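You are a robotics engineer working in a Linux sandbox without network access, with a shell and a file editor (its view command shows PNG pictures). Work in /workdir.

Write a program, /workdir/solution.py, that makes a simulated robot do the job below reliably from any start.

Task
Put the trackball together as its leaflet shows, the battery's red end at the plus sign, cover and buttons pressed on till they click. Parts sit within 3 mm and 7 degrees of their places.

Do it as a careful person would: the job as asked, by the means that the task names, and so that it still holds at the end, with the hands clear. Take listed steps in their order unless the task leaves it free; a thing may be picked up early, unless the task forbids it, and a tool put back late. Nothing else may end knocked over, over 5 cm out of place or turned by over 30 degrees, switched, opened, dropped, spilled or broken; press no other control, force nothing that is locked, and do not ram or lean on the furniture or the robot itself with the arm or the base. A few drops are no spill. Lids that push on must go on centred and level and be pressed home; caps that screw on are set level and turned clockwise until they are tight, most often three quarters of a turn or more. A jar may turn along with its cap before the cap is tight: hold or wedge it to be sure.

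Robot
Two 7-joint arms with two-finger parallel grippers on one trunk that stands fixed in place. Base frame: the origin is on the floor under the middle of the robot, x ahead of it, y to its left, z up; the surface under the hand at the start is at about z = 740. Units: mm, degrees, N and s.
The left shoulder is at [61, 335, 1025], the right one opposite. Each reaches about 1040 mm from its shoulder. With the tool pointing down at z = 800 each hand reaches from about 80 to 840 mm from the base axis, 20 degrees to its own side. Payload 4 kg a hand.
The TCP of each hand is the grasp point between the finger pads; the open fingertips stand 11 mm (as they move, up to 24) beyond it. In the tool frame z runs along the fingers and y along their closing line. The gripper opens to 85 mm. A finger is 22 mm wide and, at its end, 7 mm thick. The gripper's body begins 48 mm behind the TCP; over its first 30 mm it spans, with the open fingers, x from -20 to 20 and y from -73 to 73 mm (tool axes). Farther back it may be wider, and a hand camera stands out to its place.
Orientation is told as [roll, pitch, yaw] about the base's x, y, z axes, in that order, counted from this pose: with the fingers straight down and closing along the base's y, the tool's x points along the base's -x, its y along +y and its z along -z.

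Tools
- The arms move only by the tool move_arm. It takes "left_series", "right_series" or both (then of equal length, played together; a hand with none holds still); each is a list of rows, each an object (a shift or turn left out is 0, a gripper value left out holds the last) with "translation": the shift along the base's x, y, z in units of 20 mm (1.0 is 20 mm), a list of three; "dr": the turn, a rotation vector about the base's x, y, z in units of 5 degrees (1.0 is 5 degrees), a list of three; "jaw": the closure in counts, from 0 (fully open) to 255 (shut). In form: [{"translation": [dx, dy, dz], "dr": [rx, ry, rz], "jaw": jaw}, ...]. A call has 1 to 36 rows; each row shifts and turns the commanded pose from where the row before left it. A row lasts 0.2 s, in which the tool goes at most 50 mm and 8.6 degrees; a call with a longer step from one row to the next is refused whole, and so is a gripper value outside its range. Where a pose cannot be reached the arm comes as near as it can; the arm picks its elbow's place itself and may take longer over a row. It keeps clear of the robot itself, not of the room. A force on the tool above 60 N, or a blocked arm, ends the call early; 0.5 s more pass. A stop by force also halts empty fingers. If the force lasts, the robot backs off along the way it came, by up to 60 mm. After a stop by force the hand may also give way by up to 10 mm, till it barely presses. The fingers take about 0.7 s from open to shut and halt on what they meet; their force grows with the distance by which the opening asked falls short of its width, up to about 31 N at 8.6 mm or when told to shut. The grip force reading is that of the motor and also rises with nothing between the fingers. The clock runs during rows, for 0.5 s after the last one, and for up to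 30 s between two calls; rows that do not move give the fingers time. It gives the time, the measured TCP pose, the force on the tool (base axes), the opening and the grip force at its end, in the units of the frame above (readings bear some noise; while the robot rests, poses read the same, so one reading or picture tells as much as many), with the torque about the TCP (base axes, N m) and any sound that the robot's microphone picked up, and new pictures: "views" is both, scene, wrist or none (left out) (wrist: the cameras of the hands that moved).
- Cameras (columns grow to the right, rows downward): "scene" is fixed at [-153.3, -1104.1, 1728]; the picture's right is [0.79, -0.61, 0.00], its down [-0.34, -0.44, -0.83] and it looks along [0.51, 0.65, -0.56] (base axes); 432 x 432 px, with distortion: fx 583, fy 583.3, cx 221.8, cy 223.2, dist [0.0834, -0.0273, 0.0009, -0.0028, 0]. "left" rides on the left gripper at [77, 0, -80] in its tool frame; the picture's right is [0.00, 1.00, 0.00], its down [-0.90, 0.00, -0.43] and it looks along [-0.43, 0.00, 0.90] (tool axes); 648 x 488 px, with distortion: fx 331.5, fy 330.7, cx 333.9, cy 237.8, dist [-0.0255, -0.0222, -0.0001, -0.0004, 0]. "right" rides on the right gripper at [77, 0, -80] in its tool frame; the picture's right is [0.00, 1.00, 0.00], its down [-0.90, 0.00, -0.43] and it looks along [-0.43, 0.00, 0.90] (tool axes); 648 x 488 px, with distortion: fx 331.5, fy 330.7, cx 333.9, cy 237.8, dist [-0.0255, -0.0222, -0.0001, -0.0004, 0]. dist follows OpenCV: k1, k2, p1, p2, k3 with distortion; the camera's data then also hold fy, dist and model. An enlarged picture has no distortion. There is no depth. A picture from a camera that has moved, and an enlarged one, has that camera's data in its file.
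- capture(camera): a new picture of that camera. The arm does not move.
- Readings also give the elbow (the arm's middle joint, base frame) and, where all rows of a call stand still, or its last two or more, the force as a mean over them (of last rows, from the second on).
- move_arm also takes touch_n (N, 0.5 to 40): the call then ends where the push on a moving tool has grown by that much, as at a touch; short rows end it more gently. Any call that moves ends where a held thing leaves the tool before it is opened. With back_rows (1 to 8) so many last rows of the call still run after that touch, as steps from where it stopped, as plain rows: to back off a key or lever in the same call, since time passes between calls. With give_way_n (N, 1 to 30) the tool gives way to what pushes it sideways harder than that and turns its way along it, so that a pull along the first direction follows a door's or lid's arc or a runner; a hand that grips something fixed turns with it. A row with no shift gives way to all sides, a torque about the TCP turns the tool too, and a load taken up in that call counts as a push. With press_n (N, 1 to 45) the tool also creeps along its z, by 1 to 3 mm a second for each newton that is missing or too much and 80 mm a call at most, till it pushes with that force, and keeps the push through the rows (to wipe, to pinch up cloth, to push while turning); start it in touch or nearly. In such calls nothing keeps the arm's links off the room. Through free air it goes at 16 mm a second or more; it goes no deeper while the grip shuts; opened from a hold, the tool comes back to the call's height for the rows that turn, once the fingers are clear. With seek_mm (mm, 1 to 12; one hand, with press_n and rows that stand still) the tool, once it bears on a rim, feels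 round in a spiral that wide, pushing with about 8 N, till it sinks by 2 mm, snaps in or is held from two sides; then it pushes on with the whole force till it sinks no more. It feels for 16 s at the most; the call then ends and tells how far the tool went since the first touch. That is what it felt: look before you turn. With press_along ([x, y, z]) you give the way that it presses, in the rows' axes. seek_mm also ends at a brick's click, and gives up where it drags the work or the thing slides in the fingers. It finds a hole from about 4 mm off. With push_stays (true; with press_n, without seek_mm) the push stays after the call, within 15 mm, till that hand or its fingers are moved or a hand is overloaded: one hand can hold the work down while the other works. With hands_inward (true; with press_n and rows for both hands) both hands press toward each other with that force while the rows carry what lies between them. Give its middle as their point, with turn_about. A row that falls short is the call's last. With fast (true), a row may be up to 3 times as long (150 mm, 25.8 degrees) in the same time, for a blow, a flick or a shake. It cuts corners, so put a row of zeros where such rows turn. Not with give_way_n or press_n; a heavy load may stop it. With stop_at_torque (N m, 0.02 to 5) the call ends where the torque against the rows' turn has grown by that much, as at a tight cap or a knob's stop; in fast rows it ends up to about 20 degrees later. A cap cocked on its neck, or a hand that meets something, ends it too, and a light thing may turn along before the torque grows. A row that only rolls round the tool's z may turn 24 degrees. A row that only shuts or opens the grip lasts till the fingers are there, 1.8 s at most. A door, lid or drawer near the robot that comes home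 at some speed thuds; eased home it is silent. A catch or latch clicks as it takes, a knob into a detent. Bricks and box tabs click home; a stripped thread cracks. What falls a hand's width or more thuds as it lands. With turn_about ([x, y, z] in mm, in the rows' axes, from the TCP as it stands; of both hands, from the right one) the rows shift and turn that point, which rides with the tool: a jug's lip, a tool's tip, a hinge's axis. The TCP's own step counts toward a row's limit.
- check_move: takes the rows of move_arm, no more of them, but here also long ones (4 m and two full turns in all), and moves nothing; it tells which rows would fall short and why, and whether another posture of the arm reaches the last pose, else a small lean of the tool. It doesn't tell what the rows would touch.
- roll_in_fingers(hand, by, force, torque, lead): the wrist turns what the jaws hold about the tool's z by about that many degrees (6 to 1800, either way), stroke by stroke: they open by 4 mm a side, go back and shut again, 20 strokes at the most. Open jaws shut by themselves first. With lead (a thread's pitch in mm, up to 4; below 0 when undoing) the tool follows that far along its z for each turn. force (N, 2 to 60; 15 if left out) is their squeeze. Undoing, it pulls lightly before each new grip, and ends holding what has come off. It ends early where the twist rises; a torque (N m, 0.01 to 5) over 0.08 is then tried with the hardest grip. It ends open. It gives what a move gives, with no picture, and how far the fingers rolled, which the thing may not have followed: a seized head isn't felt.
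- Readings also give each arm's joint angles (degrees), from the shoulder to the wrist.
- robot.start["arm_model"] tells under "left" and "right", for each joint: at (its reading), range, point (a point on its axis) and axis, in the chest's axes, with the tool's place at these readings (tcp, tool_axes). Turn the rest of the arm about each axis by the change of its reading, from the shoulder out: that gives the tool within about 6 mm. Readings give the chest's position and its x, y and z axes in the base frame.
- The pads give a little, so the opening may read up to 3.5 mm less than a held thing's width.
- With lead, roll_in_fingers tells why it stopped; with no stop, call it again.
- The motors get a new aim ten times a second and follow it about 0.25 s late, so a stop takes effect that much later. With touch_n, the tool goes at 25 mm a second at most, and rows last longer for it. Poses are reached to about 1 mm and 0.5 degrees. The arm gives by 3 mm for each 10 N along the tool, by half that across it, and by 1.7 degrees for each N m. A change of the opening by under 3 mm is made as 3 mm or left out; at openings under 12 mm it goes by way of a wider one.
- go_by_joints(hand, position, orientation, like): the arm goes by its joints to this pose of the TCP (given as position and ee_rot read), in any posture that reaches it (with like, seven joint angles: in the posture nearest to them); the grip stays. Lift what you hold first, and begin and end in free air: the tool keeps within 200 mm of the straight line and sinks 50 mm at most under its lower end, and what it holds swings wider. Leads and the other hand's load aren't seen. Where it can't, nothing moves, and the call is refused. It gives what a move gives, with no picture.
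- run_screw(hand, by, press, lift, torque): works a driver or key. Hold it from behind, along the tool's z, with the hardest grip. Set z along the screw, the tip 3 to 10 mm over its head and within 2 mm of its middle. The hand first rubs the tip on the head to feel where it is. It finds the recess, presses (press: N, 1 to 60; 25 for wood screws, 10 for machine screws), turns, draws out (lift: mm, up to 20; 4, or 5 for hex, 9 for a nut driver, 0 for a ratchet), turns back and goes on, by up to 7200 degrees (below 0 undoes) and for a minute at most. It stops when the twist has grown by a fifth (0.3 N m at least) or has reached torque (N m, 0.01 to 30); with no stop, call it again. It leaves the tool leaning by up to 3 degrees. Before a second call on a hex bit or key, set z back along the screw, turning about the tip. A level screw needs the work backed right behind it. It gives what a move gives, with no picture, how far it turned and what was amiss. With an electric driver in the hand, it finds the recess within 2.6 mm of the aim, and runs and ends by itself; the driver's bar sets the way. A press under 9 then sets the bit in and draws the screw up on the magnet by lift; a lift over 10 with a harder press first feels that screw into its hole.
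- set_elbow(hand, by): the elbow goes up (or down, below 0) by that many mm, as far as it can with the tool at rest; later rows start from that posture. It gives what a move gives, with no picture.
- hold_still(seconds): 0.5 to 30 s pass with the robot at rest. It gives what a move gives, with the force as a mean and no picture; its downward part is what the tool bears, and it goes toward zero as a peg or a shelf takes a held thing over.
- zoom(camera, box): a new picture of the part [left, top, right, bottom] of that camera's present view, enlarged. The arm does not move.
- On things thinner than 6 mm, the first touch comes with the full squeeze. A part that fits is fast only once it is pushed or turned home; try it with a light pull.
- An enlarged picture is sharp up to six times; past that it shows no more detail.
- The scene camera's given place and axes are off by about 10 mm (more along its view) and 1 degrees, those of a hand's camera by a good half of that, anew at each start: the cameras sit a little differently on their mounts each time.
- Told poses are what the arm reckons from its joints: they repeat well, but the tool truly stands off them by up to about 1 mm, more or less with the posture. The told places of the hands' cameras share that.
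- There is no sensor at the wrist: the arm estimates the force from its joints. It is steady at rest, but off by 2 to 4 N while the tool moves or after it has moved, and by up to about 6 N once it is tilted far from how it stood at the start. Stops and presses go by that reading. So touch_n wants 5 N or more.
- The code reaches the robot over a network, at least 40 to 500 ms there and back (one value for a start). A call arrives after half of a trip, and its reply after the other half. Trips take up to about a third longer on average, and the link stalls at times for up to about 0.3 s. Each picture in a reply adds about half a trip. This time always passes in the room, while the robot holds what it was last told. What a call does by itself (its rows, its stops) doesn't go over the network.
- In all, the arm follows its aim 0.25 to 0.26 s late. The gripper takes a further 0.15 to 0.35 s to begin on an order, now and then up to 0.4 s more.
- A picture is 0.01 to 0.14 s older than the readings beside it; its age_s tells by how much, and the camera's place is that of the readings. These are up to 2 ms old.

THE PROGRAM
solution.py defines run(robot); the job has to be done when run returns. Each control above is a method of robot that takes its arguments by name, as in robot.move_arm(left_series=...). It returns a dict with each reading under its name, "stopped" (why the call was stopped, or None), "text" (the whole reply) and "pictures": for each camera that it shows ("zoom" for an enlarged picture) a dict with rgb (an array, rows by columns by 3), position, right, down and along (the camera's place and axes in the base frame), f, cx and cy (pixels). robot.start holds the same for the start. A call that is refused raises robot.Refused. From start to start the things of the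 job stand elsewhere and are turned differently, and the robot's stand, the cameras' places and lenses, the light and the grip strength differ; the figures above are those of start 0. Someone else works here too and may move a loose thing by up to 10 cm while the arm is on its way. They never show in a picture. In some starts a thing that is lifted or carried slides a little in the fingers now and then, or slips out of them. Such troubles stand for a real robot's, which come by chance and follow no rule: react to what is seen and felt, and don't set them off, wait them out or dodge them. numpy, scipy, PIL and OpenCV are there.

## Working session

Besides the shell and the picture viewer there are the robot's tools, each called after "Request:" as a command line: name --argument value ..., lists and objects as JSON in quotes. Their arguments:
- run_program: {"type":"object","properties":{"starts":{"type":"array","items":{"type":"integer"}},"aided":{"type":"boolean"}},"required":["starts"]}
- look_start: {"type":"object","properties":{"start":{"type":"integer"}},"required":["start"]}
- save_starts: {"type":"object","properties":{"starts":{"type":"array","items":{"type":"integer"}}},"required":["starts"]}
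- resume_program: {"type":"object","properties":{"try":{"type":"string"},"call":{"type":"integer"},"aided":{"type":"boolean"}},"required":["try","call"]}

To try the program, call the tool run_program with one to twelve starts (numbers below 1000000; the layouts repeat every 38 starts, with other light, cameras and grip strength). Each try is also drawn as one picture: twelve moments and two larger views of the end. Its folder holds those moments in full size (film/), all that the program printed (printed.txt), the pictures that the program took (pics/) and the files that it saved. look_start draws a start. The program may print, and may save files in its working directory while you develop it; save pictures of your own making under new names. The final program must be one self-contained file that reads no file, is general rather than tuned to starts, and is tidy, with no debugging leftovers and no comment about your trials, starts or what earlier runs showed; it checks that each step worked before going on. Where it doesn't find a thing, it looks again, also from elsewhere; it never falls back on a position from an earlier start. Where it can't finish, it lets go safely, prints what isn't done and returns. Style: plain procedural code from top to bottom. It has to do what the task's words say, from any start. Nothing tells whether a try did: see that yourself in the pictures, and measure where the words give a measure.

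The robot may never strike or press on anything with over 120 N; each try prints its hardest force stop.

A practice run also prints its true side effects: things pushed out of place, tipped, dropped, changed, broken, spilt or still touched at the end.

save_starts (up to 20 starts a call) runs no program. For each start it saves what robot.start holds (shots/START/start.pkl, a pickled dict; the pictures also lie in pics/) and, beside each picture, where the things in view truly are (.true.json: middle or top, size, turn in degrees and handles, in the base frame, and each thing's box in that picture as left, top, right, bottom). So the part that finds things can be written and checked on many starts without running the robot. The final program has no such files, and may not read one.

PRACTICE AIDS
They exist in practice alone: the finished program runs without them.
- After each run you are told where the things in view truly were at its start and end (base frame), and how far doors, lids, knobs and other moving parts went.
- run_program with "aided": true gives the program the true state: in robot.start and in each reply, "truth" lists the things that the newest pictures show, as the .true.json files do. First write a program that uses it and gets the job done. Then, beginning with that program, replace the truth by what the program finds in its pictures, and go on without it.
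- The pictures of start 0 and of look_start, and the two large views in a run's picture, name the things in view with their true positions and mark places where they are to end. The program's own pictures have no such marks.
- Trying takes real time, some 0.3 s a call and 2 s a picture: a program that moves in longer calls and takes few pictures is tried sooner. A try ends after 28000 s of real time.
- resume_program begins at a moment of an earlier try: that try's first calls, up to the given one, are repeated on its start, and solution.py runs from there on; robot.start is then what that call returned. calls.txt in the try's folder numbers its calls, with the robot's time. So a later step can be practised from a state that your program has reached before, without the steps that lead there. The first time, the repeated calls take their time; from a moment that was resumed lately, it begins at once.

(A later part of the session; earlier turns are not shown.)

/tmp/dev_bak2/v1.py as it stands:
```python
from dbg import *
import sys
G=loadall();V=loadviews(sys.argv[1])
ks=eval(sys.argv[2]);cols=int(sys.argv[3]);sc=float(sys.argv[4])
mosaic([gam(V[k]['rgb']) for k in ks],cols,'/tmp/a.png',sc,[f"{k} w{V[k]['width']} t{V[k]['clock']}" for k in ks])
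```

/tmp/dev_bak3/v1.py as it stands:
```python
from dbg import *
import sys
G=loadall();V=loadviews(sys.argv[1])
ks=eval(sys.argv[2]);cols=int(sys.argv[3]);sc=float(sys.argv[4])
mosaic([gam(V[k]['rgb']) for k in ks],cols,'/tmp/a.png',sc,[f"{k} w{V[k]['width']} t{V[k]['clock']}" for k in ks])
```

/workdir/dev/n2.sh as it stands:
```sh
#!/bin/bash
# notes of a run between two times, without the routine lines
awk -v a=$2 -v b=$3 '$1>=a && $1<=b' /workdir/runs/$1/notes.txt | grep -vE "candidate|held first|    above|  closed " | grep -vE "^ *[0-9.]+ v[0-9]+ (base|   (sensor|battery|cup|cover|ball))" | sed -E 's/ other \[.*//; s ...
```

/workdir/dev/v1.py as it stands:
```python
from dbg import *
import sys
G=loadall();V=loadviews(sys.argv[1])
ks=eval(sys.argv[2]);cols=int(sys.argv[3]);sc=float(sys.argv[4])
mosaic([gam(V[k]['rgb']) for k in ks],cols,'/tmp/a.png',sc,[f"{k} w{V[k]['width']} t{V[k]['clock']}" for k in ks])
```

```bash
cd /workdir/dev && sed -n 295,312p g_job.py; ./n2.sh 031_start52 150 900 170
```

```text
        note("  grip", step_between(plan["held"], pose), share, truth_of(job, plan["part"]["kind"], view["tool"] @ pose))
        if share > 0.5:
            plan["held"] = pose


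def measure_held(job, plan):
    """Measures how far the held part has sunk and turned in the fingers. Tells whether it was seen there."""
    if plan["part"]["kind"] == "ball":
        return True
    view, held = look_at_held(job, plan), plan["held"]
    pose, share = fit_held(job, plan, view, held, [0.3, 0.3, 3, 0.2, 0.3, 0.4], [5, 3, 2, 1.5, 1.5])
    note("    held first", step_between(held, pose), share)
    if share < 0.5 or norm(step_between(held, pose)[:3]) > 1.0:
        pinch = shift(z=fingertip(plan["width"]) - 5)
        for sunk, angle in [(sunk, angle) for angle in (0, -10, 10, -22, 22) for sunk in (2, 7)]:
            start = shift(*(sunk * plan["down"])) @ pinch @ turn(y=angle) @ inverse(pinch) @ held
            other, other_share = fit_held(job, plan, view, start, [0.7, 0.3, 3, 0.3, 5, 0.5], [4, 2.5, 1.5, 1.5, 1.5])
            if other_share > share + (0.06 if angle or sunk > 2 else -0.02):
151.1 v26 grip [ 0.18 0.1 0.04 -0. 0.11 -0.2 ] 1.00 
156.9 v27 held [-0.08 0.03 0.14 -0. 0.06 0. ] 1.00 
156.9 v28 base [-0.07 -0.3 0.18 0.02 -0.02 0.1 ] 0.90 102
159.8 v29 held [-0.07 0.03 0.09 -0. 0.04 0.02] 1.00 
159.8 v30 base [-0.09 -0.46 0.03 0.02 -0. -0.13] 0.82 93
164.9 v30 STOP 5 the force on the tool change
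164.9 v30 lowered (0, 0) [-0.26 -0.23 0.03] fall 0.00 [0.5 0.9 2.4]
175.9 v32 base [ 0.27 0.65 0.03 0.05 -0. 0.03] 0.92 364
175.9 v32 inspect battery 0.95 [[0.53 0.72]] 
175.9 v32 still sensor 0.69 (0.5337863172100002, 0.9103479471701873)
175.9 v32 PLAN cup left 52 [90.09 5. -0. ] [-177.14 5. 0. ] [-0.78 0. 24.76] 0.10 False
180.2 v33 track cup 1 [ 0.13 0.21 -0.67 0.04 -0.92 0. ] 0.92 [-0.28 -0.01 0.67 -0.04 0.92 0. ] 0.92
182.8 v34 track cup 1 [-0.02 0.19 -0.16 0.85 0.2 -0.42] 0.89 [ 0.03 -0.15 0.16 -0.85 -0.2 -0.08] 0.89
182.8 v34 track cup 2 [-0.03 0.19 -0.26 0.9 0.19 -0.29] 0.90 [ 0.02 -0.2 0.26 -0.9 -0.19 0.06] 0.90
182.8 v34 pick at [574.91 129.21 740. ] -0.64 open 66 
187.7 v34 down [-0.17 -0.7 -0.03 -0.03 -0.06 -0.08]
190.2 v35 grip [ 0.02 0.07 0.02 -0.01 -0.07 0.01] 0.72 
196.2 v36 held [-0.02 -0.05 0.05 -0. -0.04 0. ] 0.71 
196.2 v37 base [-0.18 -0.27 -0.02 0. -0. -0.01] 0.78 75
199.2 v38 held [-0.03 -0.05 0.01 -0. -0.05 0. ] 0.75 
199.2 v39 base [-0.09 -0.08 -0.13 0. 0. -0.04] 0.69 56
204.0 v39 STOP 3 the force on the tool change
204.0 v39 lowered (0, 0) [-0.22 0.41 0.69] fall 0.00 [-1.1 1.5 2.6]
213.0 v41 base [0.3 0.3 0.21 0.04 0.01 0.1 ] 0.94 336
213.0 v41 inspect cup 0.81 [[1.11 2.17]] 
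213.0 v41 still battery 0.95 (1.4799143819724963, 0.5753420242012396)
213.0 v41 PLAN cover left 38 [110.11 0. -0. ] [-87.09 -0. -0. ] [ 0. 0. 33.94] 0.33 False
216.9 v42 track cover 1 [ 1.02 0.3 -0.57 -0.73 -0.88 0.29] 1.00 [-0.26 0.21 0.57 0.73 0.88 -0.05] 1.00
219.6 v43 track cover 1 [ 0.03 -0.42 0.31 0.9 0.15 0.04] 0.96 [-0.21 0.37 -0.31 -0.9 -0.15 -0. ] 0.94
219.6 v43 track cover 2 [-0.16 0.08 -0.31 0.37 0.76 -0.02] 0.99 [ 0.23 -0.07 0.31 -0.37 -0.76 -0.02] 0.97
219.6 v43 pick at [ 569.34 -136.69 740. ] 110.35 open 52 
224.4 v43 down [ 1.03 -0.48 -0.51 0.22 -0.03 0.18]
226.9 v44 grip [ 0.18 0.06 -0.15 -0. -0.22 -0.37] 0.98 
235.0 v45 held [ 0.15 0.05 -0.15 -0.01 -0.01 0.02] 0.98 
235.0 v46 base [-0.15 -0.62 0.11 0.01 -0.01 -0.02] 0.75 49
238.2 v47 held [ 0.14 0.05 -0.11 -0.01 -0. 0.03] 0.99 
238.2 v48 base [ 0.33 -0.65 0.1 0.01 -0.01 0.5 ] 0.89 57
244.2 v48 lowered (0, 0) [-0.16 -0.08 0.69] fall 0.00 [-0.6 1.5 2.7]
255.1 v50 base [-0.22 1.12 0.1 0.01 0.01 -0.5 ] 0.96 249
255.1 v50 inspect cover 1.00 [[1.82 0.97]] 
255.1 v50 still cup 0.84 (0.7468015440214127, 0.559497837281763)
262.9 v50 press [-0.3 0.2 1.5] [ 0.27 -0.26 -0.03]
264.3 v50 press [-1.6 0.9 6.2] [ 0.37 -0.26 -0.13]
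265.7 v50 press [-3.8 2.1 11.9] [ 0.57 -0.26 -0.23]
267.1 v50 press [-4.6 2.6 16.9] [ 0.57 -0.26 -0.33]
268.5 v50 press [-6.8 3.8 22.6] [ 0.67 -0.26 -0.53]
269.9 v50 [move_arm] ['heard: snap']
269.9 v50 press [-6. 4.2 24.2] [ 0.57 0.04 -1.33]
277.7 v52 base [ 0.35 0.32 -0.07 0.01 0.01 -0.09] 0.90 256
277.7 v52 inspect cover 1.00 [[1.08 1.08]] 
277.7 v52 still cup 0.84 (0.5727608095585622, 0.6055940749165803)
277.7 v52 PLAN button right 52 [96.7 -0. 0. ] [92.8 -0. 0. ] [ 0. -0. 31.8] 3.10 False
294.8 v53 track button 1 [ 0.13 -0.44 0. -0.91 -2.11 -0.19] 0.99 [-0.6 0.15 -0. 0.91 2.1 -0.2 ] 0.91
297.4 v54 track button 1 [-0.19 -0.14 0.21 0.04 -0.2 -0.22] 0.87 [-0.05 0.1 -0.21 -0.04 0.2 0.1 ] 0.87
297.4 v54 track button 2 [ 0. 0.18 -0.02 0.58 0.5 0.09] 0.87 [ 0.12 -0.15 0.02 -0.58 -0.5 -0.06] 0.87
297.4 v54 pick at [ 657.46 -135.71 747. ] 6.22 open 66 
302.3 v54 down [-0.01 0.05 0.89 -0.08 -0.06 0.12]
304.8 v55 grip [-0.33 0.17 -0.04 0.01 -0.04 -0.02] 0.76 
310.3 v56 held [ 0.13 0.03 -0.56 -0.01 -0.03 0.06] 0.91 
310.3 v57 base [-0.79 -0.52 0.02 0.01 -0. -0.11] 0.67 68
313.5 v58 held [ 0.14 0. -0.43 -0.01 -0.02 0.05] 0.78 
313.5 v59 base [ 0.08 -0.01 -0.02 0. 0.01 0.01] 0.63 51
318.2 v59 STOP 3 the force on the tool chang
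318.2 v59 lowered (0, 0) [-0.02 -0.11 0.76] fall 0.00 [ 0.9 -0.1 4.1]
329.6 v61 base [-0.01 0.06 -0.01 0. 0.01 0.13] 0.92 190
329.6 v61 inspect button 0.90 [[ 2.82 1.8 ] [93.59 1.8 ]] 
329.6 v61 still cup 0.91 (1.0099980134287272, 2.257705142539059)
337.5 v61 press [-0.1 0.1 0.8] [ 0.32 0.07 -1.86]
338.9 v61 press [-1.5 -1.1 5.1] [ 0.72 -0.33 -2.36]
340.3 v61 press [-3. -3.1 7.9] [ 0.82 -1.93 -3.96]
341.7 v61 press [-5.2 -3.9 13.1] [ 1.32 -1.83 -4.86]
343.1 v61 press [-6.3 -4. 18. ] [ 1.32 -1.83 -5.06]
344.5 v61 press [-5.5 -3.6 21.9] [ 1.22 -1.83 -5.06]
345.9 v61 press [-5.5 -4.1 24.2] [ 1.12 -1.83 -5.16]
347.4 v61 press [-5.9 -3.8 26.4] [ 1.12 -1.93 -5.16]
348.8 v61 press [-6.5 -4.7 29.6] [ 1.12 -1.93 -5.26]
350.2 v61 press [-4.7 -4. 31.5] [ 0.92 -2.03 -5.26]
351.6 v61 press [-5.2 -3.7 34.9] [ 0.92 -2.13 -5.26]
359.4 v61 press [-0.5 -0.9 1.9] [ 0.25 0.22 -1.27]
360.8 v61 press [ 0.1 -0.9 3. ] [ 0.65 -0.08 -4.17]
362.2 v61 press [-0.5 -1.3 7.4] [ 0.85 -0.08 -4.67]
363.6 v61 press [ 1.2 -0.6 11.3] [ 2.75 -0.08 -4.27]
365.0 v61 press [ 0.8 -1.7 16.4] [ 3.25 0.12 -4.57]
366.4 v61 press [-0.4 -2.4 19.9] [ 3.45 0.32 -4.67]
367.8 v61 press [-1.4 -2.2 24.3] [ 4.25 0.52 -4.87]
369.2 v61 press [-1.5 -2.9 27.4] [ 4.85 0.62 -4.97]
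370.6 v61 press [ 6.6 -0.4 25. ] [10.25 0.52 -5.47]
372.0 v61 press [ 6. -1.9 28.9] [12.05 0.62 -5.87]
373.4 v61 press [ 5.1 -2.2 31.3] [12.65 0.52 -6.07]
374.8 v61 press [ 6.5 -0.8 31.7] [14.15 0.82 -7.77]
376.2 v61 press [ 7.6 -0.1 32. ] [15.55 1.12 -8.97]
377.6 v61 press [ 8.7 -0.8 31.6] [ 17.75 1.42 -11.07]
379.1 v61 press [11.3 0.6 29.5] [ 20.55 1.52 -13.87]
386.9 v61 press [-1.7 0.5 0.1] [-0.38 0.46 -0.35]
388.4 v61 press [-2. 0.1 3.9] [ 0.52 0.66 -2.05]
389.8 v61 press [-2.6 0.3 9.2] [ 0.62 0.66 -2.25]
391.2 v61 [move_arm] ['heard: snap']
391.2 v61 press [-4.9 -0.7 12.8] [ 0.42 0.46 -3.25]
399.0 v63 base [-8.81 0.26 0.07 -0.01 0.01 -4.84] 0.53 110
399.0 v63 SETBACK ['button']
436.9 v72 base [-0.15 0.3 0.29 0.01 -0.01 0.15] 0.77 880
436.9 v72 button [652.43 -91.75 747. ] 6.11 up [-0. -0. 1.]
436.9 v72 button [703.73 474.24 765.59] 1.43 up [-0.02 0.89 -0.46]
436.9 v72 PLAN button right 20 [-173.89 -0. 0.03] [177.9 -0. 0. ] [ 0. 0. 39.34] 4.89 False
473.8 v73 track button 1 [ 0.97 -0.06 0.2 -0.36 -1.89 0.12] 0.92 [-0.56 0.15 -0.2 0.38 1.89 0.13] 0.91
476.5 v74 track button 1 [ 0.25 -0.17 0.73 0.55 -0.55 -0.53] 0.89 [-0.44 -0.21 -0.73 -0.55 0.56 0. ] 0.89
476.5 v74 track button 2 [ 0.48 0.06 0.65 -0.05 -0.8 0.06] 0.94 [-0.36 0. -0.65 0.05 0.8 -0.04] 0.94
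476.5 v74 pick at [652.77 -91.98 747. ] 5.85 open 34 
481.3 v74 down [ 0.53 -0.22 0.87 0.06 -0.14 -0.15]
483.9 v75 grip [-0.56 0.16 -0.05 0. -0.1 0. ] 0.95 
488.7 v76 held [ 0.04 0.01 -0.23 0. -0.01 0.05] 0.74 
488.7 v77 base [-1.95 0.24 0.08 0.01 -0. -0.18] 0.76 61
491.9 v77 MISS right [ -0.36 -0.55 -10.1 -0.22 0.27 0.08] [ 30.4 64.5 15.7 41.5 -14.8 75.1 -22.1]
493.3 v77 MISS right [-0.76 -0.95 -9.9 -0.11 0.57 -0.02] [ 30.6 64.5 15.8 41.6 -14.6 74.8 -22.1]
494.7 v77 MISS right [-1.76 -1.45 -8.2 -0.11 0.47 -0.12] [ 30.5 65. 15.7 40.7 -14.6 75.2 -22.2]
494.7 v77 set down [ 576. -128. 740.]
498.0 v77 MISS right [ 3.62 2.02 28.1 0.76 -0.52 0.46] [26.4 48.9 8.8 82. -7.9 50.4 14.1]
499.6 v78 held [-0.35 -0.21 -0.81 0.02 0.95 0.07] 0.98 
504.2 v78 STOP 5 the force on the tool chang
508.0 v78 SETBACK ['button']
508.0 v78 PLAN button left 20 [-150.05 0.33 -0.02] [177.72 -0. 0. ] [ 0. 0. 39.34] 3.20 False
521.9 v79 track button 1 [ 1.8 1.63 1.73 -0.96 0.76 -0.04] 0.99 [ 0.08 0.23 -0.48 0.77 -0.48 0.01] 0.97
524.5 v80 track button 1 [ 0.99 0.13 1.25 0.26 -0.99 0.01] 0.98 [-0.8 -0.38 -1.25 -0.26 0.99 0. ] 0.98
524.5 v80 track button 2 [ 0.15 -0.1 0.32 -0.75 -0.56 -0.04] 0.97 [-0.26 0.2 -0.32 0.75 0.56 -0.04] 0.97
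524.5 v80 pick at [ 577.92 -125.97 740. ] -150.15 open 34 
529.2 v80 down [ 0.03 -0.47 0.06 -0.03 -0.02 -0.27]
531.2 v81 grip [ 0.2 -0.03 -0.05 -0.01 -0.11 0.15] 0.98 
538.3 v82 held [ 0.13 0.03 -0.14 -0. -0.05 -0.04] 0.95 
538.3 v83 base [ 2.04 -0.43 0.03 0. 0. 0.36] 0.79 83
541.6 v84 held [ 0.11 -0.04 -0.1 -0. -0.07 -0.12] 0.98 
541.6 v85 base [ 0.3 -0.07 0.14 -0.01 0.01 -0.02] 0.79 66
545.8 v85 lowered (0, 0) [0.23 0.52 5.03] fall 5.50 [0.3 0.9 0.5]
555.0 v87 base [ 0.09 0.38 -0.07 0.02 -0.01 -0.22] 0.80 185
555.0 v87 inspect button 0.73 [[92.89 0.7 ] [ 2.24 0.7 ]] 
555.0 v87 still cup 0.84 (0.891025449272127, 0.11770670033732938)
563.2 v87 press [ 0.4 -0.4 1.3] [ 0.63 -0.08 -0.89]
564.6 v87 press [-0.8 0.2 5.2] [ 0.83 -0.18 -1.09]
566.1 v87 [move_arm] ['heard: snap']
566.1 v87 press [-1.5 0.7 9. ] [ 0.43 -0.38 -1.99]
573.6 v89 base [0.08 0.34 0.13 0.01 0.01 0.12] 0.90 232
573.6 v89 inspect button 0.68 [[93.06 3.62] [ 1.26 3.62]] 
573.6 v89 still cup 0.79 (0.7301723502259265, 1.8618798053557366)
573.6 v89 PLAN button left 52 [-88.88 13.54 -1.34] [-90. -14. -0.] [12.52 -0. 11.93] 20.26 True
608.1 v90 track button 1 [-1.45 -2.27 0.14 -0.53 0.47 -0.52] 0.00 [-0.23 -0.04 -0.09 -0. 0. 0.11] 0.09
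608.1 v90 SETBACK ['button']
640.5 v96 base [ 0.29 -0.32 0.23 0.01 -0. -0.5 ] 0.68 498
640.5 v96 button [706.27 470.83 740.76] -0.88 up [0.03 0.19 0.98]
640.5 v96 PLAN button left 52 [89.15 -0.71 -1.72] [87.76 10. 0. ] [-2.78 -0. 31.55] 5.29 False
658.2 v97 track button 1 [-1.68 1.32 0.2 -0.43 -0.79 0.86] 0.21 [-0.3 0.01 -0.03 -0. -0. -0. ] 0.21
658.2 v97 SETBACK ['button']
685.7 v103 base [ 0.24 -0.36 0.07 0.02 -0.03 -0.48] 0.70 510
685.7 v103 button [706.39 470.82 740.71] -0.74 up [0.02 0.21 0.98]
685.7 v103 PLAN button left 52 [-90.69 2.31 1.24] [-92.18 -10. 0. ] [ 2.78 -0. 31.55] 5.31 False
707.9 v104 track button 1 [-0.27 5.54 -0.16 -0.86 -0.06 -0.29] 0.00 [-0.04 0.02 0.15 -0. -0. 0.06] 0.03
707.9 v104 SETBACK ['button']
740.0 v110 base [ 0.16 -0.28 0.19 0.02 -0.01 -0.33] 0.74 536
740.0 v110 button [706.21 471.31 740.66] -0.53 up [0.02 0.22 0.98]
740.0 v110 PLAN button left 52 [-90.48 2.62 1. ] [-92.17 -10. 0. ] [ 2.78 -0. 31.55] 5.33 False
770.8 v111 track button 1 [-0.74 5.59 -0.18 -0.98 -0.11 0.65] 0.00 [-0.02 0.04 0.17 -0. -0. -0.01] 0.01
770.8 v111 SETBACK ['button']
804.2 v117 base [ 0.25 -0.33 0.17 0.01 -0.03 -0.53] 0.72 525
804.2 v117 button [684.03 78.25 749.75] -1.65 up [0. 1. 0.]
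804.2 v117 PLAN button
804.2 v117 SETBACK ['button']
```

```bash
cd /workdir/dev && awk '$1<=100' ../runs/031_start52/notes.txt | cut -c1-160; echo; awk '$1>=430 && $1<=440' ../runs/031_start52/notes.txt | cut -c1-160; awk '$1>=800' ../runs/031_start52/notes.txt | cut -c1-160 | head -40; cat u4.py
```

```text
  30.5 v6   candidate [666.24  15.62 740.  ] [-0.  0.  1.] 0.73 824 0.59
  46.0 v10 calibrate right [-4.46  2.44  1.18  0.12  0.22  0.44] [0.62 0.8  0.96 0.92 0.98 0.97 0.94] [1226.  308.  733.  321.]
  71.0 v14 calibrate left [ 5.68 -1.99  0.07 -0.12 -0.35  0.29] [0.79 0.95 1.   0.96 0.94 0.9  0.87] [1311.  263.  816.  258.]
  71.0 v14   base [-0.16 -0.2  -0.06  0.03 -0.03  0.02] 0.83 928 other [-0.14 -0.21] 0.83 0.83
  71.0 v14   candidate [683.42 202.52 739.2 ] [ 0.02 -0.01  1.  ] 0.89 454 0.79
  71.0 v14   candidate [700.66 137.87 749.61] [-0.03  0.05  1.  ] 0.90 374 0.74
  71.0 v14   candidate [700.67 137.87 749.58] [-0.03  0.05  1.  ] 0.90 373 0.46
  71.0 v14   candidate [698.33 143.58 749.71] [-0.01 -0.03  1.  ] 0.50 210 0.43
  71.0 v14   candidate [575.05 129.32 739.93] [0.   0.03 1.  ] 0.70 303 0.67
  71.0 v14   candidate [ 569.46 -136.92  739.22] [-0.   -0.04  1.  ] 0.81 402 0.87
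  71.0 v14   candidate [ 387.55 -458.56  768.24] [ 0.02  0.06 -1.  ] 0.66 71 0.60
  71.0 v14   candidate [ 386.27 -437.51  768.17] [-0.02  0.03 -1.  ] 0.63 67 0.48
  71.0 v14   candidate [ 577.31 -155.66  765.86] [ 0.11 -0.11 -0.99] 0.41 203 0.38
  71.0 v14   candidate [ 588.08 -418.26  754.24] [-0.02  0.95 -0.3 ] 0.51 115 0.52
  71.0 v14   candidate [706.45 471.28 739.28] [0.04 0.2  0.98] 0.68 116 0.51
  71.0 v14   candidate [727.84 471.12 739.46] [0.03 0.19 0.98] 0.63 116 0.49
  71.0 v14   candidate [652.91 -91.66 746.58] [-0.01 -0.02  1.  ] 0.67 282 0.42
  71.0 v14   candidate [745.77 470.79 739.7 ] [0.04 0.17 0.98] 0.64 99 0.38
  71.0 v14   candidate [ 657.8  -134.19  745.92] [-0.01  0.08  1.  ] 0.74 320 0.38
  71.0 v14   candidate [690.32 469.11 740.93] [-0.04  0.12  0.99] 0.45 73 0.31
  71.0 v14   candidate [652.96 -85.61 746.95] [0.04 0.38 0.93] 0.62 293 0.48
  71.0 v14   candidate [ 657.44 -131.43  746.19] [-0.01  0.24  0.97] 0.70 321 0.47
  71.0 v14   candidate [692.   276.48 732.42] [0.07 0.14 0.99] 0.43 147 0.33
  71.0 v14   candidate [ 581.57 -418.52  754.7 ] [ 0.02 -0.95 -0.31] 0.51 111 0.53
  71.0 v14   candidate [704.07 474.07 766.28] [-0.02  0.88 -0.47] 0.69 144 0.51
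  71.0 v14   candidate [591.86 388.5  774.55] [-0.07  0.1   0.99] 0.47 68 0.26
  71.0 v14   candidate [604.59 310.36 761.08] [0.   0.01 1.  ] 0.44 54 0.77
  71.0 v14   candidate [766.   -48.37 760.74] [-0.01  0.01  1.  ] 0.65 113 0.75
  71.0 v14   candidate [766.24 -48.22 760.65] [-0.07  0.14  0.99] 0.66 115 0.75
  71.0 v14   candidate [602.46 303.86 769.5 ] [ 0.03 -0.06  1.  ] 0.44 52 0.82
  71.0 v14 base [666.36  14.98 740.  ] -87.19 leaflet [[786.   6.]]
  71.0 v14    sensor [683.39 202.53 740.  ] -5.13 up [ 0. -0.  1.]
  71.0 v14    battery [700.66 137.87 751.1 ] -67.30 up [-0. -0.  1.]
  71.0 v14    cup [575.05 128.98 740.  ] 0.09 up [0. 0. 1.]
  71.0 v14    cover [ 568.69 -137.17  740.  ] 110.11 up [-0. -0.  1.]
  71.0 v14    button [ 658.05 -135.39  747.  ] 6.70 up [-0.  0.  1.]
  71.0 v14    button [704.07 474.07 765.63] 1.06 up [-0.02  0.88 -0.47]
  71.0 v14    ball [766.24 -48.22 761.85] 0.00 up [0. 0. 1.]
  71.0 v14 PLAN sensor left 24 [174.87   0.     0.  ] [-87.19  -0.    -0.  ] [ 0.    0.   25.45] 1.64 False
  98.0 v15   track sensor 1 [-0.78 -0.5  -0.28 -0.04  0.09 -0.13] 0.78 [ 0.02  0.01  0.28  0.04 -0.09  0.01] 0.78

 436.9 v72   candidate [655.81  14.7  740.01] [-0.  0.  1.] 0.80 2249 0.27
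 436.9 v72   base [-0.15  0.3   0.29  0.01 -0.01  0.15] 0.77 880 other [-0.2  0.3] 0.78 0.77
 436.9 v72   candidate [701.6  460.7  748.72] [0.   0.24 0.97] 0.60 106 0.60
 436.9 v72   candidate [728.18 461.04 748.55] [-0.05  0.24  0.97] 0.58 96 0.55
 436.9 v72   candidate [748.43 470.28 740.41] [0.01 0.16 0.99] 0.49 74 0.49
 436.9 v72   candidate [872.38 394.37 748.9 ] [-0.02  0.99  0.13] 0.41 40 0.46
 436.9 v72   candidate [836.04 456.74 740.01] [-0.04 -0.    1.  ] 0.45 39 0.45
 436.9 v72   candidate [871.86 443.99 749.39] [-0.07  0.99  0.12] 0.48 47 0.44
 436.9 v72   candidate [880.86 368.04 756.91] [-0.01 -0.67 -0.75] 0.56 58 0.49
 436.9 v72   candidate [881.   408.69 756.89] [-0.18 -0.64 -0.75] 0.70 76 0.48
 436.9 v72   candidate [849.6  457.45 732.9 ] [-0.12  0.85  0.51] 0.67 73 0.46
 436.9 v72   candidate [652.44 -93.95 746.78] [-0.01 -0.14  0.99] 0.80 542 0.49
 436.9 v72   candidate [703.73 474.24 766.27] [-0.02  0.89 -0.46] 0.66 142 0.60
 436.9 v72   candidate [839.56 436.86 751.96] [0.11 0.73 0.68] 0.60 58 0.44
 436.9 v72   candidate [842.02 329.99 794.14] [-0.02 -0.76 -0.65] 0.45 46 0.39
 436.9 v72   candidate [771.78 460.19 790.95] [ 0.02 -0.82 -0.57] 0.69 74 0.38
 436.9 v72   candidate [765.5  -49.41 760.35] [ 0.01 -0.01  1.  ] 0.72 218 0.74
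 436.9 v72   candidate [604.88 309.56 761.67] [-0.    0.01  1.  ] 0.44 54 0.70
 436.9 v72 base [655.66  15.   740.  ] -92.10 leaflet [[786.  18.]]
 436.9 v72    button [652.43 -91.75 747.  ] 6.11 up [-0. -0.  1.]
 436.9 v72    button [703.73 474.24 765.59] 1.43 up [-0.02  0.89 -0.46]
 436.9 v72    ball [765.5  -49.41 761.85] 0.00 up [0. 0. 1.]
 436.9 v72 PLAN button right 20 [-173.89   -0.      0.03] [177.9  -0.    0. ] [ 0.    0.   39.34] 4.89 False
 804.2 v117   candidate [655.84  15.27 740.  ] [-0.  0.  1.] 0.78 1735 0.25
 804.2 v117   base [ 0.25 -0.33  0.17  0.01 -0.03 -0.53] 0.72 525 other [ 0.27 -0.36] 0.73 0.72
 804.2 v117   candidate [706.32 471.2  739.68] [0.03 0.21 0.98] 0.71 126 0.51
 804.2 v117   candidate [728.41 471.06 739.93] [0.04 0.21 0.98] 0.63 116 0.47
 804.2 v117   candidate [744.41 470.82 740.13] [0.05 0.2  0.98] 0.69 107 0.40
 804.2 v117   candidate [684.04  78.24 743.88] [0.02 1.   0.02] 0.88 42 0.38
 804.2 v117   candidate [676.41 -33.7  749.83] [-0.01 -0.03  1.  ] 0.85 358 0.37
 804.2 v117   candidate [760.7  469.02 741.44] [0.11 0.13 0.99] 0.61 81 0.33
 804.2 v117   candidate [766.11 -48.08 760.98] [-0.01  0.01  1.  ] 0.69 120 0.76
 804.2 v117   candidate [603.21 310.71 761.96] [-0.    0.01  1.  ] 0.41 50 0.74
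 804.2 v117 base [656.09  14.95 740.  ] -92.36 leaflet [[786.  18.]]
 804.2 v117    button [684.03  78.25 749.75] -1.65 up [0. 1. 0.]
 804.2 v117    ball [766.11 -48.08 761.85] 0.00 up [0. 0. 1.]
 804.2 v117 PLAN button
 804.2 v117 SETBACK ['button']
 896.1 v133   candidate [655.88  15.25 739.99] [0. 0. 1.] 0.77 3776 0.26
 912.0 v136   base [ 0.41 -0.16  0.15  0.02  0.05 -0.58] 0.71 1402 other [ 0.45 -0.19] 0.71 0.71
 912.0 v136   candidate [707.56 470.36 737.19] [0.02 0.08 1.  ] 0.44 188 0.48
 912.0 v136   candidate [676.66 -34.72 750.09] [ 0.01 -0.1   0.99] 0.78 948 0.46
 912.0 v136   candidate [728.88 472.1  739.21] [0.03 0.25 0.97] 0.50 216 0.43
 912.0 v136   candidate [750.12 471.92 739.44] [0.02 0.25 0.97] 0.49 206 0.41
 912.0 v136   candidate [765.75 -48.62 761.68] [-0.   -0.01  1.  ] 0.74 371 0.73
 912.0 v136   candidate [604.36 307.72 764.28] [0.01 0.01 1.  ] 0.41 130 0.66
 912.0 v136 base [656.29  15.09 740.  ] -92.35 leaflet [[786.   2.]]
 912.0 v136    button [676.59 -33.09 747.  ] -2.05 up [ 0. -0.  1.]
 912.0 v136    ball [765.75 -48.62 761.85] 0.00 up [0. 0. 1.]
 912.0 v136 PLAN button right 52 [87.95  0.01 -0.  ] [87.65 -0.    0.  ] [ 0.  -0.  31.8] 3.87 False
 937.1 v137   track button 1 [-1.37 -1.84  6.99 -3.4  -2.83 -0.55] 1.00 [-0.6   0.8  -0.05  3.42  2.82  0.36] 0.88
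 939.9 v138   track button 1 [ 1.01  0.47 -1.08  0.01  0.07 -0.09] 0.75 [ 0.01 -0.   -0.   -0.01 -0.07 -0.06] 0.75
 939.9 v138   track button 2 [-0.36 -1.37  0.26 -4.46  1.21  0.57] 0.80 [ 0.26  1.26 -0.05  4.45 -1.2  -0.57] 0.80
 939.9 v138   pick at [675.53 -33.78 753.07] -2.40 open 60 
 944.6 v138   down [ 0.27  0.54  0.32 -0.28  0.19 -0.21]
 947.1 v138   closed 52.10
 947.1 v139   grip [-0.04  0.02 -0.01  0.02 -0.05 -0.25] 0.74 
 949.8 v139     [move_arm] ['heard: pop']
 951.4 v140     held first [-0.1  -0.07 -0.21  0.01 -0.01 -0.05] 0.83
 951.4 v140   held [-0.1  -0.07 -0.21  0.01 -0.01 -0.05] 0.83 
 951.4 v141   base [-0.23 -2.43 -0.    0.01 -0.   -0.12] 0.74 71 other [-0.23 -2.43] 0.74 0.60
 954.7 v142     held first [-0.05 -0.07 -0.21  0.01 -0.01 -0.08] 0.75
 954.7 v142   held [-0.05 -0.07 -0.21  0.01 -0.01 -0.08] 0.75 
from dbg import *
import t9,time,re
G=loadall();G['note']=lambda *a:None;globals().update({k:v for k,v in G.items() if k[0]!='_'})
def case(run):
    s=int(run.split('start')[1]);V=loadviews(run)
    txt=open(glob.glob(f'/workdir/runs/{run}*/notes.txt')[0]).read()
    m=re.search(r'v(\d+) PLAN',txt)
    if m and int(m[1])<len(V): n=int(m[1]);mounts=V[n]['mounts'];views=V[:6]
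    elif run=='025_start52': mounts={'left':np.array([5.85,-1.82,-0.03,-0.04,-0.36,0.31]),'right':np.array([-4.2,2.3,1.23,0.07,0.13,0.42])};views=V[:6]
    else: mounts=V[-1]['mounts'];views=V[:6]
    return s,views,mounts,V
def test(run):
    s,views,mounts,V=case(run);T=t9.layout(s%38)
    job={'mounts':mounts,'leaflets':[],'work area':None,'fitted':[],'loose':[]}
    r=[];G['note']=lambda *a:r.append(a)
    job['leaflets']=find_leaflet(job,views);o='%s leaf %s '%(run,(job['leaflets'][0][:2,3]-T['leaflets'][0][:2,3]).round() if job['leaflets'] else None)
    job['base']=find_base(job,views)
    if job['base'] is None: return o+'NO BASE'
    measure_base(job,views);o+='base %.1f sh %.2f'%(norm(job['base'][:2,3]-T['base'][:2,3]),r[-1][2])
    for kind in dict.fromkeys(ORDER):
        r.clear();P=find_parts(job,kind,ORDER.count(kind),views);tr=[middle_of(kind,p['pose']) for p in T['loose'] if p['kind']==kind]
        cand=[(min(norm(a[1][:2]-t[:2]) for t in tr) if tr else 0,a[3],a[5]) for a in r if a[0]=='  candidate']
        o+=' |%s '%kind[:3]+','.join('%.1f'%min([norm(middle_of(kind,p)-t) for t in tr] or [-1]) for p in P)+(' MISSING' if len(P)<ORDER.count(kind) else '')
        o+=' %s/%s'%(','.join('%d'%(100*c[1]) for c in cand if c[0]<14),'%d'%(100*max([c[1] for c in cand if c[0]>=14],default=0)))
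        job['loose']+=[{'kind':kind,'pose':p} for p in P]
    room,head=map_clutter(job,views);cv2.imwrite(f'/tmp/room_{run}.png',np.dstack([(room>0)*255,(head>0)*160,(head>0)*160]).astype('uint8')[::-1,::-1])
    pts=np.array([[x,y,740] for x in range(360,800,4) for y in range(-400,450,4) if cv2.pointPolygonTest(T['work area'],(x,y),False)>0],float)
    return o+' |bare %d'%(100*(room_at(room,pts)>0).mean())
if __name__=='__main__':
    from multiprocessing import Pool
    with Pool(2) as p:
        for o in p.imap(test,sys.argv[1:]): print(o,flush=True)
```

```bash
cd /workdir/dev && grep -nE "PLAN|MISS|SETBACK|set down|stopped|refused" ../runs/031_start48/notes.txt | cut -c1-230
```

```text
33:  58.6 v13 PLAN sensor left 24 [138.31   0.    -0.  ] [-91.7  -0.    0. ] [ 0.    0.   25.45] 1.33 False
48:  90.1 v20     [move_arm] ["stopped in row 4 (left hand): the force on the tool changed by as much as was asked; the commanded pose now lies on the row's line, as far along as the tool got"]
51:  92.6 v20     [move_arm] ["stopped in row 4 (left hand): the force on the tool changed by as much as was asked; the commanded pose now lies on the row's line, as far along as the tool got"]
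55: 101.4 v22 PLAN battery left 14 [118.98  -0.     0.  ] [-91.75  -0.     0.  ] [ 0.    0.   20.49] 1.00 False
70: 122.3 v29     [move_arm] ["stopped in row 5 (left hand): the force on the tool changed by as much as was asked; the commanded pose now lies on the row's line, as far along as the tool got"]
75: 131.1 v31 PLAN cup left 52 [-150.02    0.     -0.  ] [-91.77  -0.     0.  ] [ 0.   0.  24.8] 0.00 False
94: 161.6 v40 PLAN cover left 38 [-125.32   -0.      0.  ] [-91.76  -0.     0.  ] [-3.    0.   33.94] 1.80 False
109: 185.6 v47     [move_arm] ["stopped in row 5 (left hand): the force on the tool changed by as much as was asked; the commanded pose now lies on the row's line, as far along as the tool got"]
123: 210.7 v51 PLAN button right 52 [-118.72   56.      0.  ] [ 88.37 -34.     0.  ] [ 0.71 -0.   27.75] 17.09 False
131: 273.9 v54   MISS right [  14.04   49.55   -0.63   12.53   23.66 -124.15] [  28.1   75.5   -4.2   19.1 -175.2  -97.5 -175.1]
132: 274.8 v54   MISS right [  13.14   49.85   -1.03   12.67   23.67 -123.64] [  28.    75.6   -4.2   18.7 -175.3  -97.7 -175.5]
133: 275.6 v54   MISS right [  12.64   50.25   -0.93   12.09   23.84 -123.56] [  27.8   75.9   -4.4   17.9 -175.5  -98.3 -175.2]
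134: 275.6 v54   set down [512.  16. 740.]
135: 276.5 v54   MISS right [-126.62   19.61   -5.93   11.68   23.88 -121.96] [  27.8   75.9   -4.4   18.  -175.5  -98.3 -175.2]
136: 277.4 v54   MISS right [-127.42   20.01   -6.13   11.58   23.2  -121.58] [  27.9   77.5   -4.3   14.5 -175.5 -100.7 -175.5]
137: 278.2 v54   MISS right [-127.42   20.01   -5.83   11.58   23.2  -121.58] [  27.9   77.5   -4.3   14.5 -175.5 -100.6 -175.5]
138: 280.8 v54     [move_arm] ["stopped in row 10 (right hand): the force on the tool changed by as much as was asked; the commanded pose now lies on the row's line, as far along as the tool got"]
139: 283.9 v54 SETBACK ['button']
140: 283.9 v54 PLAN button left 52 [-146.75   11.25   -0.68] [ 88.37 -10.     0.  ] [-0.22 -0.   31.55] 4.50 False
141: 295.8 v54   MISS right [ -61.26 -176.16   18.7   -11.59   22.59 -151.46] [ -55.8   48.   -94.6   92.7 -149.   -83.5   59.6]
142: 300.7 v54   MISS right [-21.56 -60.16   0.3    6.73   0.85  71.94] [ -53.1   60.1 -118.7   96.3 -125.1 -117.4  175.3]
143: 301.5 v54   MISS right [-20.76 -61.06   0.9    6.83   0.87  71.54] [ -53.    60.1 -118.8   96.5 -125.1 -117.3  175.4]
158: 337.8 v61     [move_arm] ["stopped in row 3 (left hand): the force on the tool changed by as much as was asked; the commanded pose now lies on the row's line, as far along as the tool got"]
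170: 358.8 v65 PLAN button left 52 [-149.65    7.      0.  ] [90.  7. -0.] [18.88 -0.   19.75] 18.62 True
178: 402.0 v68   set down [512. -72. 753.]
181: 409.4 v69     [move_arm] ["stopped in row 5 (left hand): the force on the tool changed by as much as was asked; the commanded pose now lies on the row's line, as far along as the tool got"]
182: 412.5 v69 SETBACK ['button']
183: 412.5 v69 PLAN button left 52 [-90.3  -42.27   0.32] [88.21 48.    0.  ] [-8.89  0.   28.5 ] 12.39 False
209: 464.2 v80 PLAN ball right 44 [-150.    5.    0.] [-151.84    5.      0.  ] [-0.    0.   16.14] 1.26 False
```

```bash
cd /workdir/dev && cat dbg.py | sed -n 1,70p; python3 v1.py 031_start52 "[0,1,3,4]" 2 0.9
```

```text
import sys,pickle,os
sys.path.insert(0,'/workdir/dev')
from mos import mosaic
import numpy as np, cv2
np.set_printoptions(precision=2,suppress=True,linewidth=170)
def load(*names):
    g={'__name__':'sol'}
    for n in names: exec(compile(open(f'/workdir/dev/{n}.py').read(),n,'exec'),g)
    return g
def gam(rgb,g=0.6): return (255*(rgb[...,::-1]/255.)**g).astype('uint8').copy()
def overlay(G,view,items,reach=1.0,z=2,crop=True,size=None):
    im=cv2.resize(gam(view['rgb']),None,fx=z,fy=z,interpolation=cv2.INTER_CUBIC);allp=[]
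    for camera,pieces,pose,bl in items:
        o=G['outline_in_view'](view,camera,pieces,pose,bl)
        off,w,_=G['find_edges'](view,o,reach)
        for p,n,d,k,s in zip(o['pixels'],o['normals'],off,w,o['scale']):
            q=(p+0.5)*z-0.5;allp.append(q)
            c=(0,0,255) if k<0.2 else (0,255,0) if abs(d/s)<2*(0.15+0.35/s) else (0,255,255)
            cv2.circle(im,(int(q[0]*8),int(q[1]*8)),9,c,-1,cv2.LINE_AA,3)
    if crop and allp:
        a=np.array(allp);lo=np.maximum(a.min(0)-25,0).astype(int);hi=(a.max(0)+25).astype(int)
        im=im[lo[1]:hi[1],lo[0]:hi[0]]
    if size:
        k=min(size/im.shape[1],size/im.shape[0]);im=cv2.resize(im,None,fx=k,fy=k,interpolation=cv2.INTER_AREA)
    return im
def orth(G,v,cam,o,ax,ay,xr,yr,s=5,grid=10,g=0.55,gain=None):
    xs=np.arange(xr[0],xr[1],1/s);ys=np.arange(yr[1],yr[0],-1/s)
    X,Y=np.meshgrid(xs,ys)
    P=np.array(o)+X[...,None]*np.array(ax)+Y[...,None]*np.array(ay)
    uv=G['project'](v,G['apply'](G['inverse'](cam),P)).astype('float32')
    im=cv2.remap(gam(v['rgb'],g),uv[...,0],uv[...,1],cv2.INTER_CUBIC)
    if gain: im=np.clip((im.astype(float)-np.percentile(im,1))*gain,0,255).astype('uint8')
    ov=im.copy()
    for x in range(int(np.ceil(xr[0]/grid))*grid,int(xr[1]),grid):
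        u=int(round((x-xr[0])*s));cv2.line(ov,(u,0),(u,im.shape[0]),(255,255,0),1);cv2.putText(im,str(x),(u+1,10),0,0.4,(0,255,255),1)
    for y in range(int(np.ceil(yr[0]/grid))*grid,int(yr[1]),grid):
        u=int(round((yr[1]-y)*s));cv2.line(ov,(0,u),(im.shape[1],u),(255,255,0),1);cv2.putText(im,str(y),(0,u-1),0,0.4,(0,255,255),1)
    return cv2.addWeighted(im,0.75,ov,0.25,0)
def wire(G,v,cam,pieces,pose,z=2,g=0.55,gain=None,col=(0,255,0)):
    im=cv2.resize(gam(v['rgb'],g),None,fx=z,fy=z,interpolation=cv2.INTER_CUBIC)
    if gain: im=np.clip((im.astype(float)-np.percentile(im,1))*gain,0,255).astype('uint8')
    eye=G['apply'](G['inverse'](pose),cam[:3,3]);sol=[p for p in pieces if 'planes' in p]
    for p in pieces:
        e=p['edges'];to=G['unit'](eye-e[:,:3]);f1=(e[:,6:9]*to).sum(1)>0;f2=(e[:,9:]*to).sum(1)>0
        k=(f1!=f2)|(f1&f2&((e[:,6:9]*e[:,9:]).sum(1)<0.93));k&=~G['rays_hit'](sol,e[:,:3]+to*0.3,eye,-0.1)
        for q in G['project'](v,G['apply'](G['inverse'](cam)@pose,e[k,:3])):
            q=(q+0.5)*z-0.5;cv2.circle(im,(int(q[0]*8),int(q[1]*8)),5,col,-1,cv2.LINE_AA,3)
    return im
import json,glob
def pics(run):
    out=[]
    for f in sorted(glob.glob(f'/workdir/runs/{run}*/pics/*.png')):
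        j=json.load(open(f[:-4]+'.json'));j['rgb']=cv2.imread(f)[...,::-1].copy();j['name']=os.path.basename(f)[:-4];out.append(j)
    return out
def loadlog(path):
    L,T=pickle.load(open(path,'rb'))
    bias={v['hand']:v['tool'][:3,3]-v['read'][:3,3] for v in L if v['tag']=='start'}
    for v in L: v['rgb']=cv2.imdecode(v['rgb'],1);v['tool'][:3,3]-=bias[v['hand']]
    return L,T
def loadviews(run):
    out=[];p=glob.glob(f'/workdir/runs/{run}*/views.pkl')[0]
    with open(p,'rb') as f:
        while True:
            try: v=pickle.load(f)
            except EOFError: break
            v['rgb']=cv2.imdecode(v['rgb'],1);out.append(v)
    return out
ALL=['a_geom','b_shapes','c_see','d_move','e_find','f_plan','g_job']
def loadall():
    G=load(*ALL);G['note']=lambda *a:print(*a);return G
```

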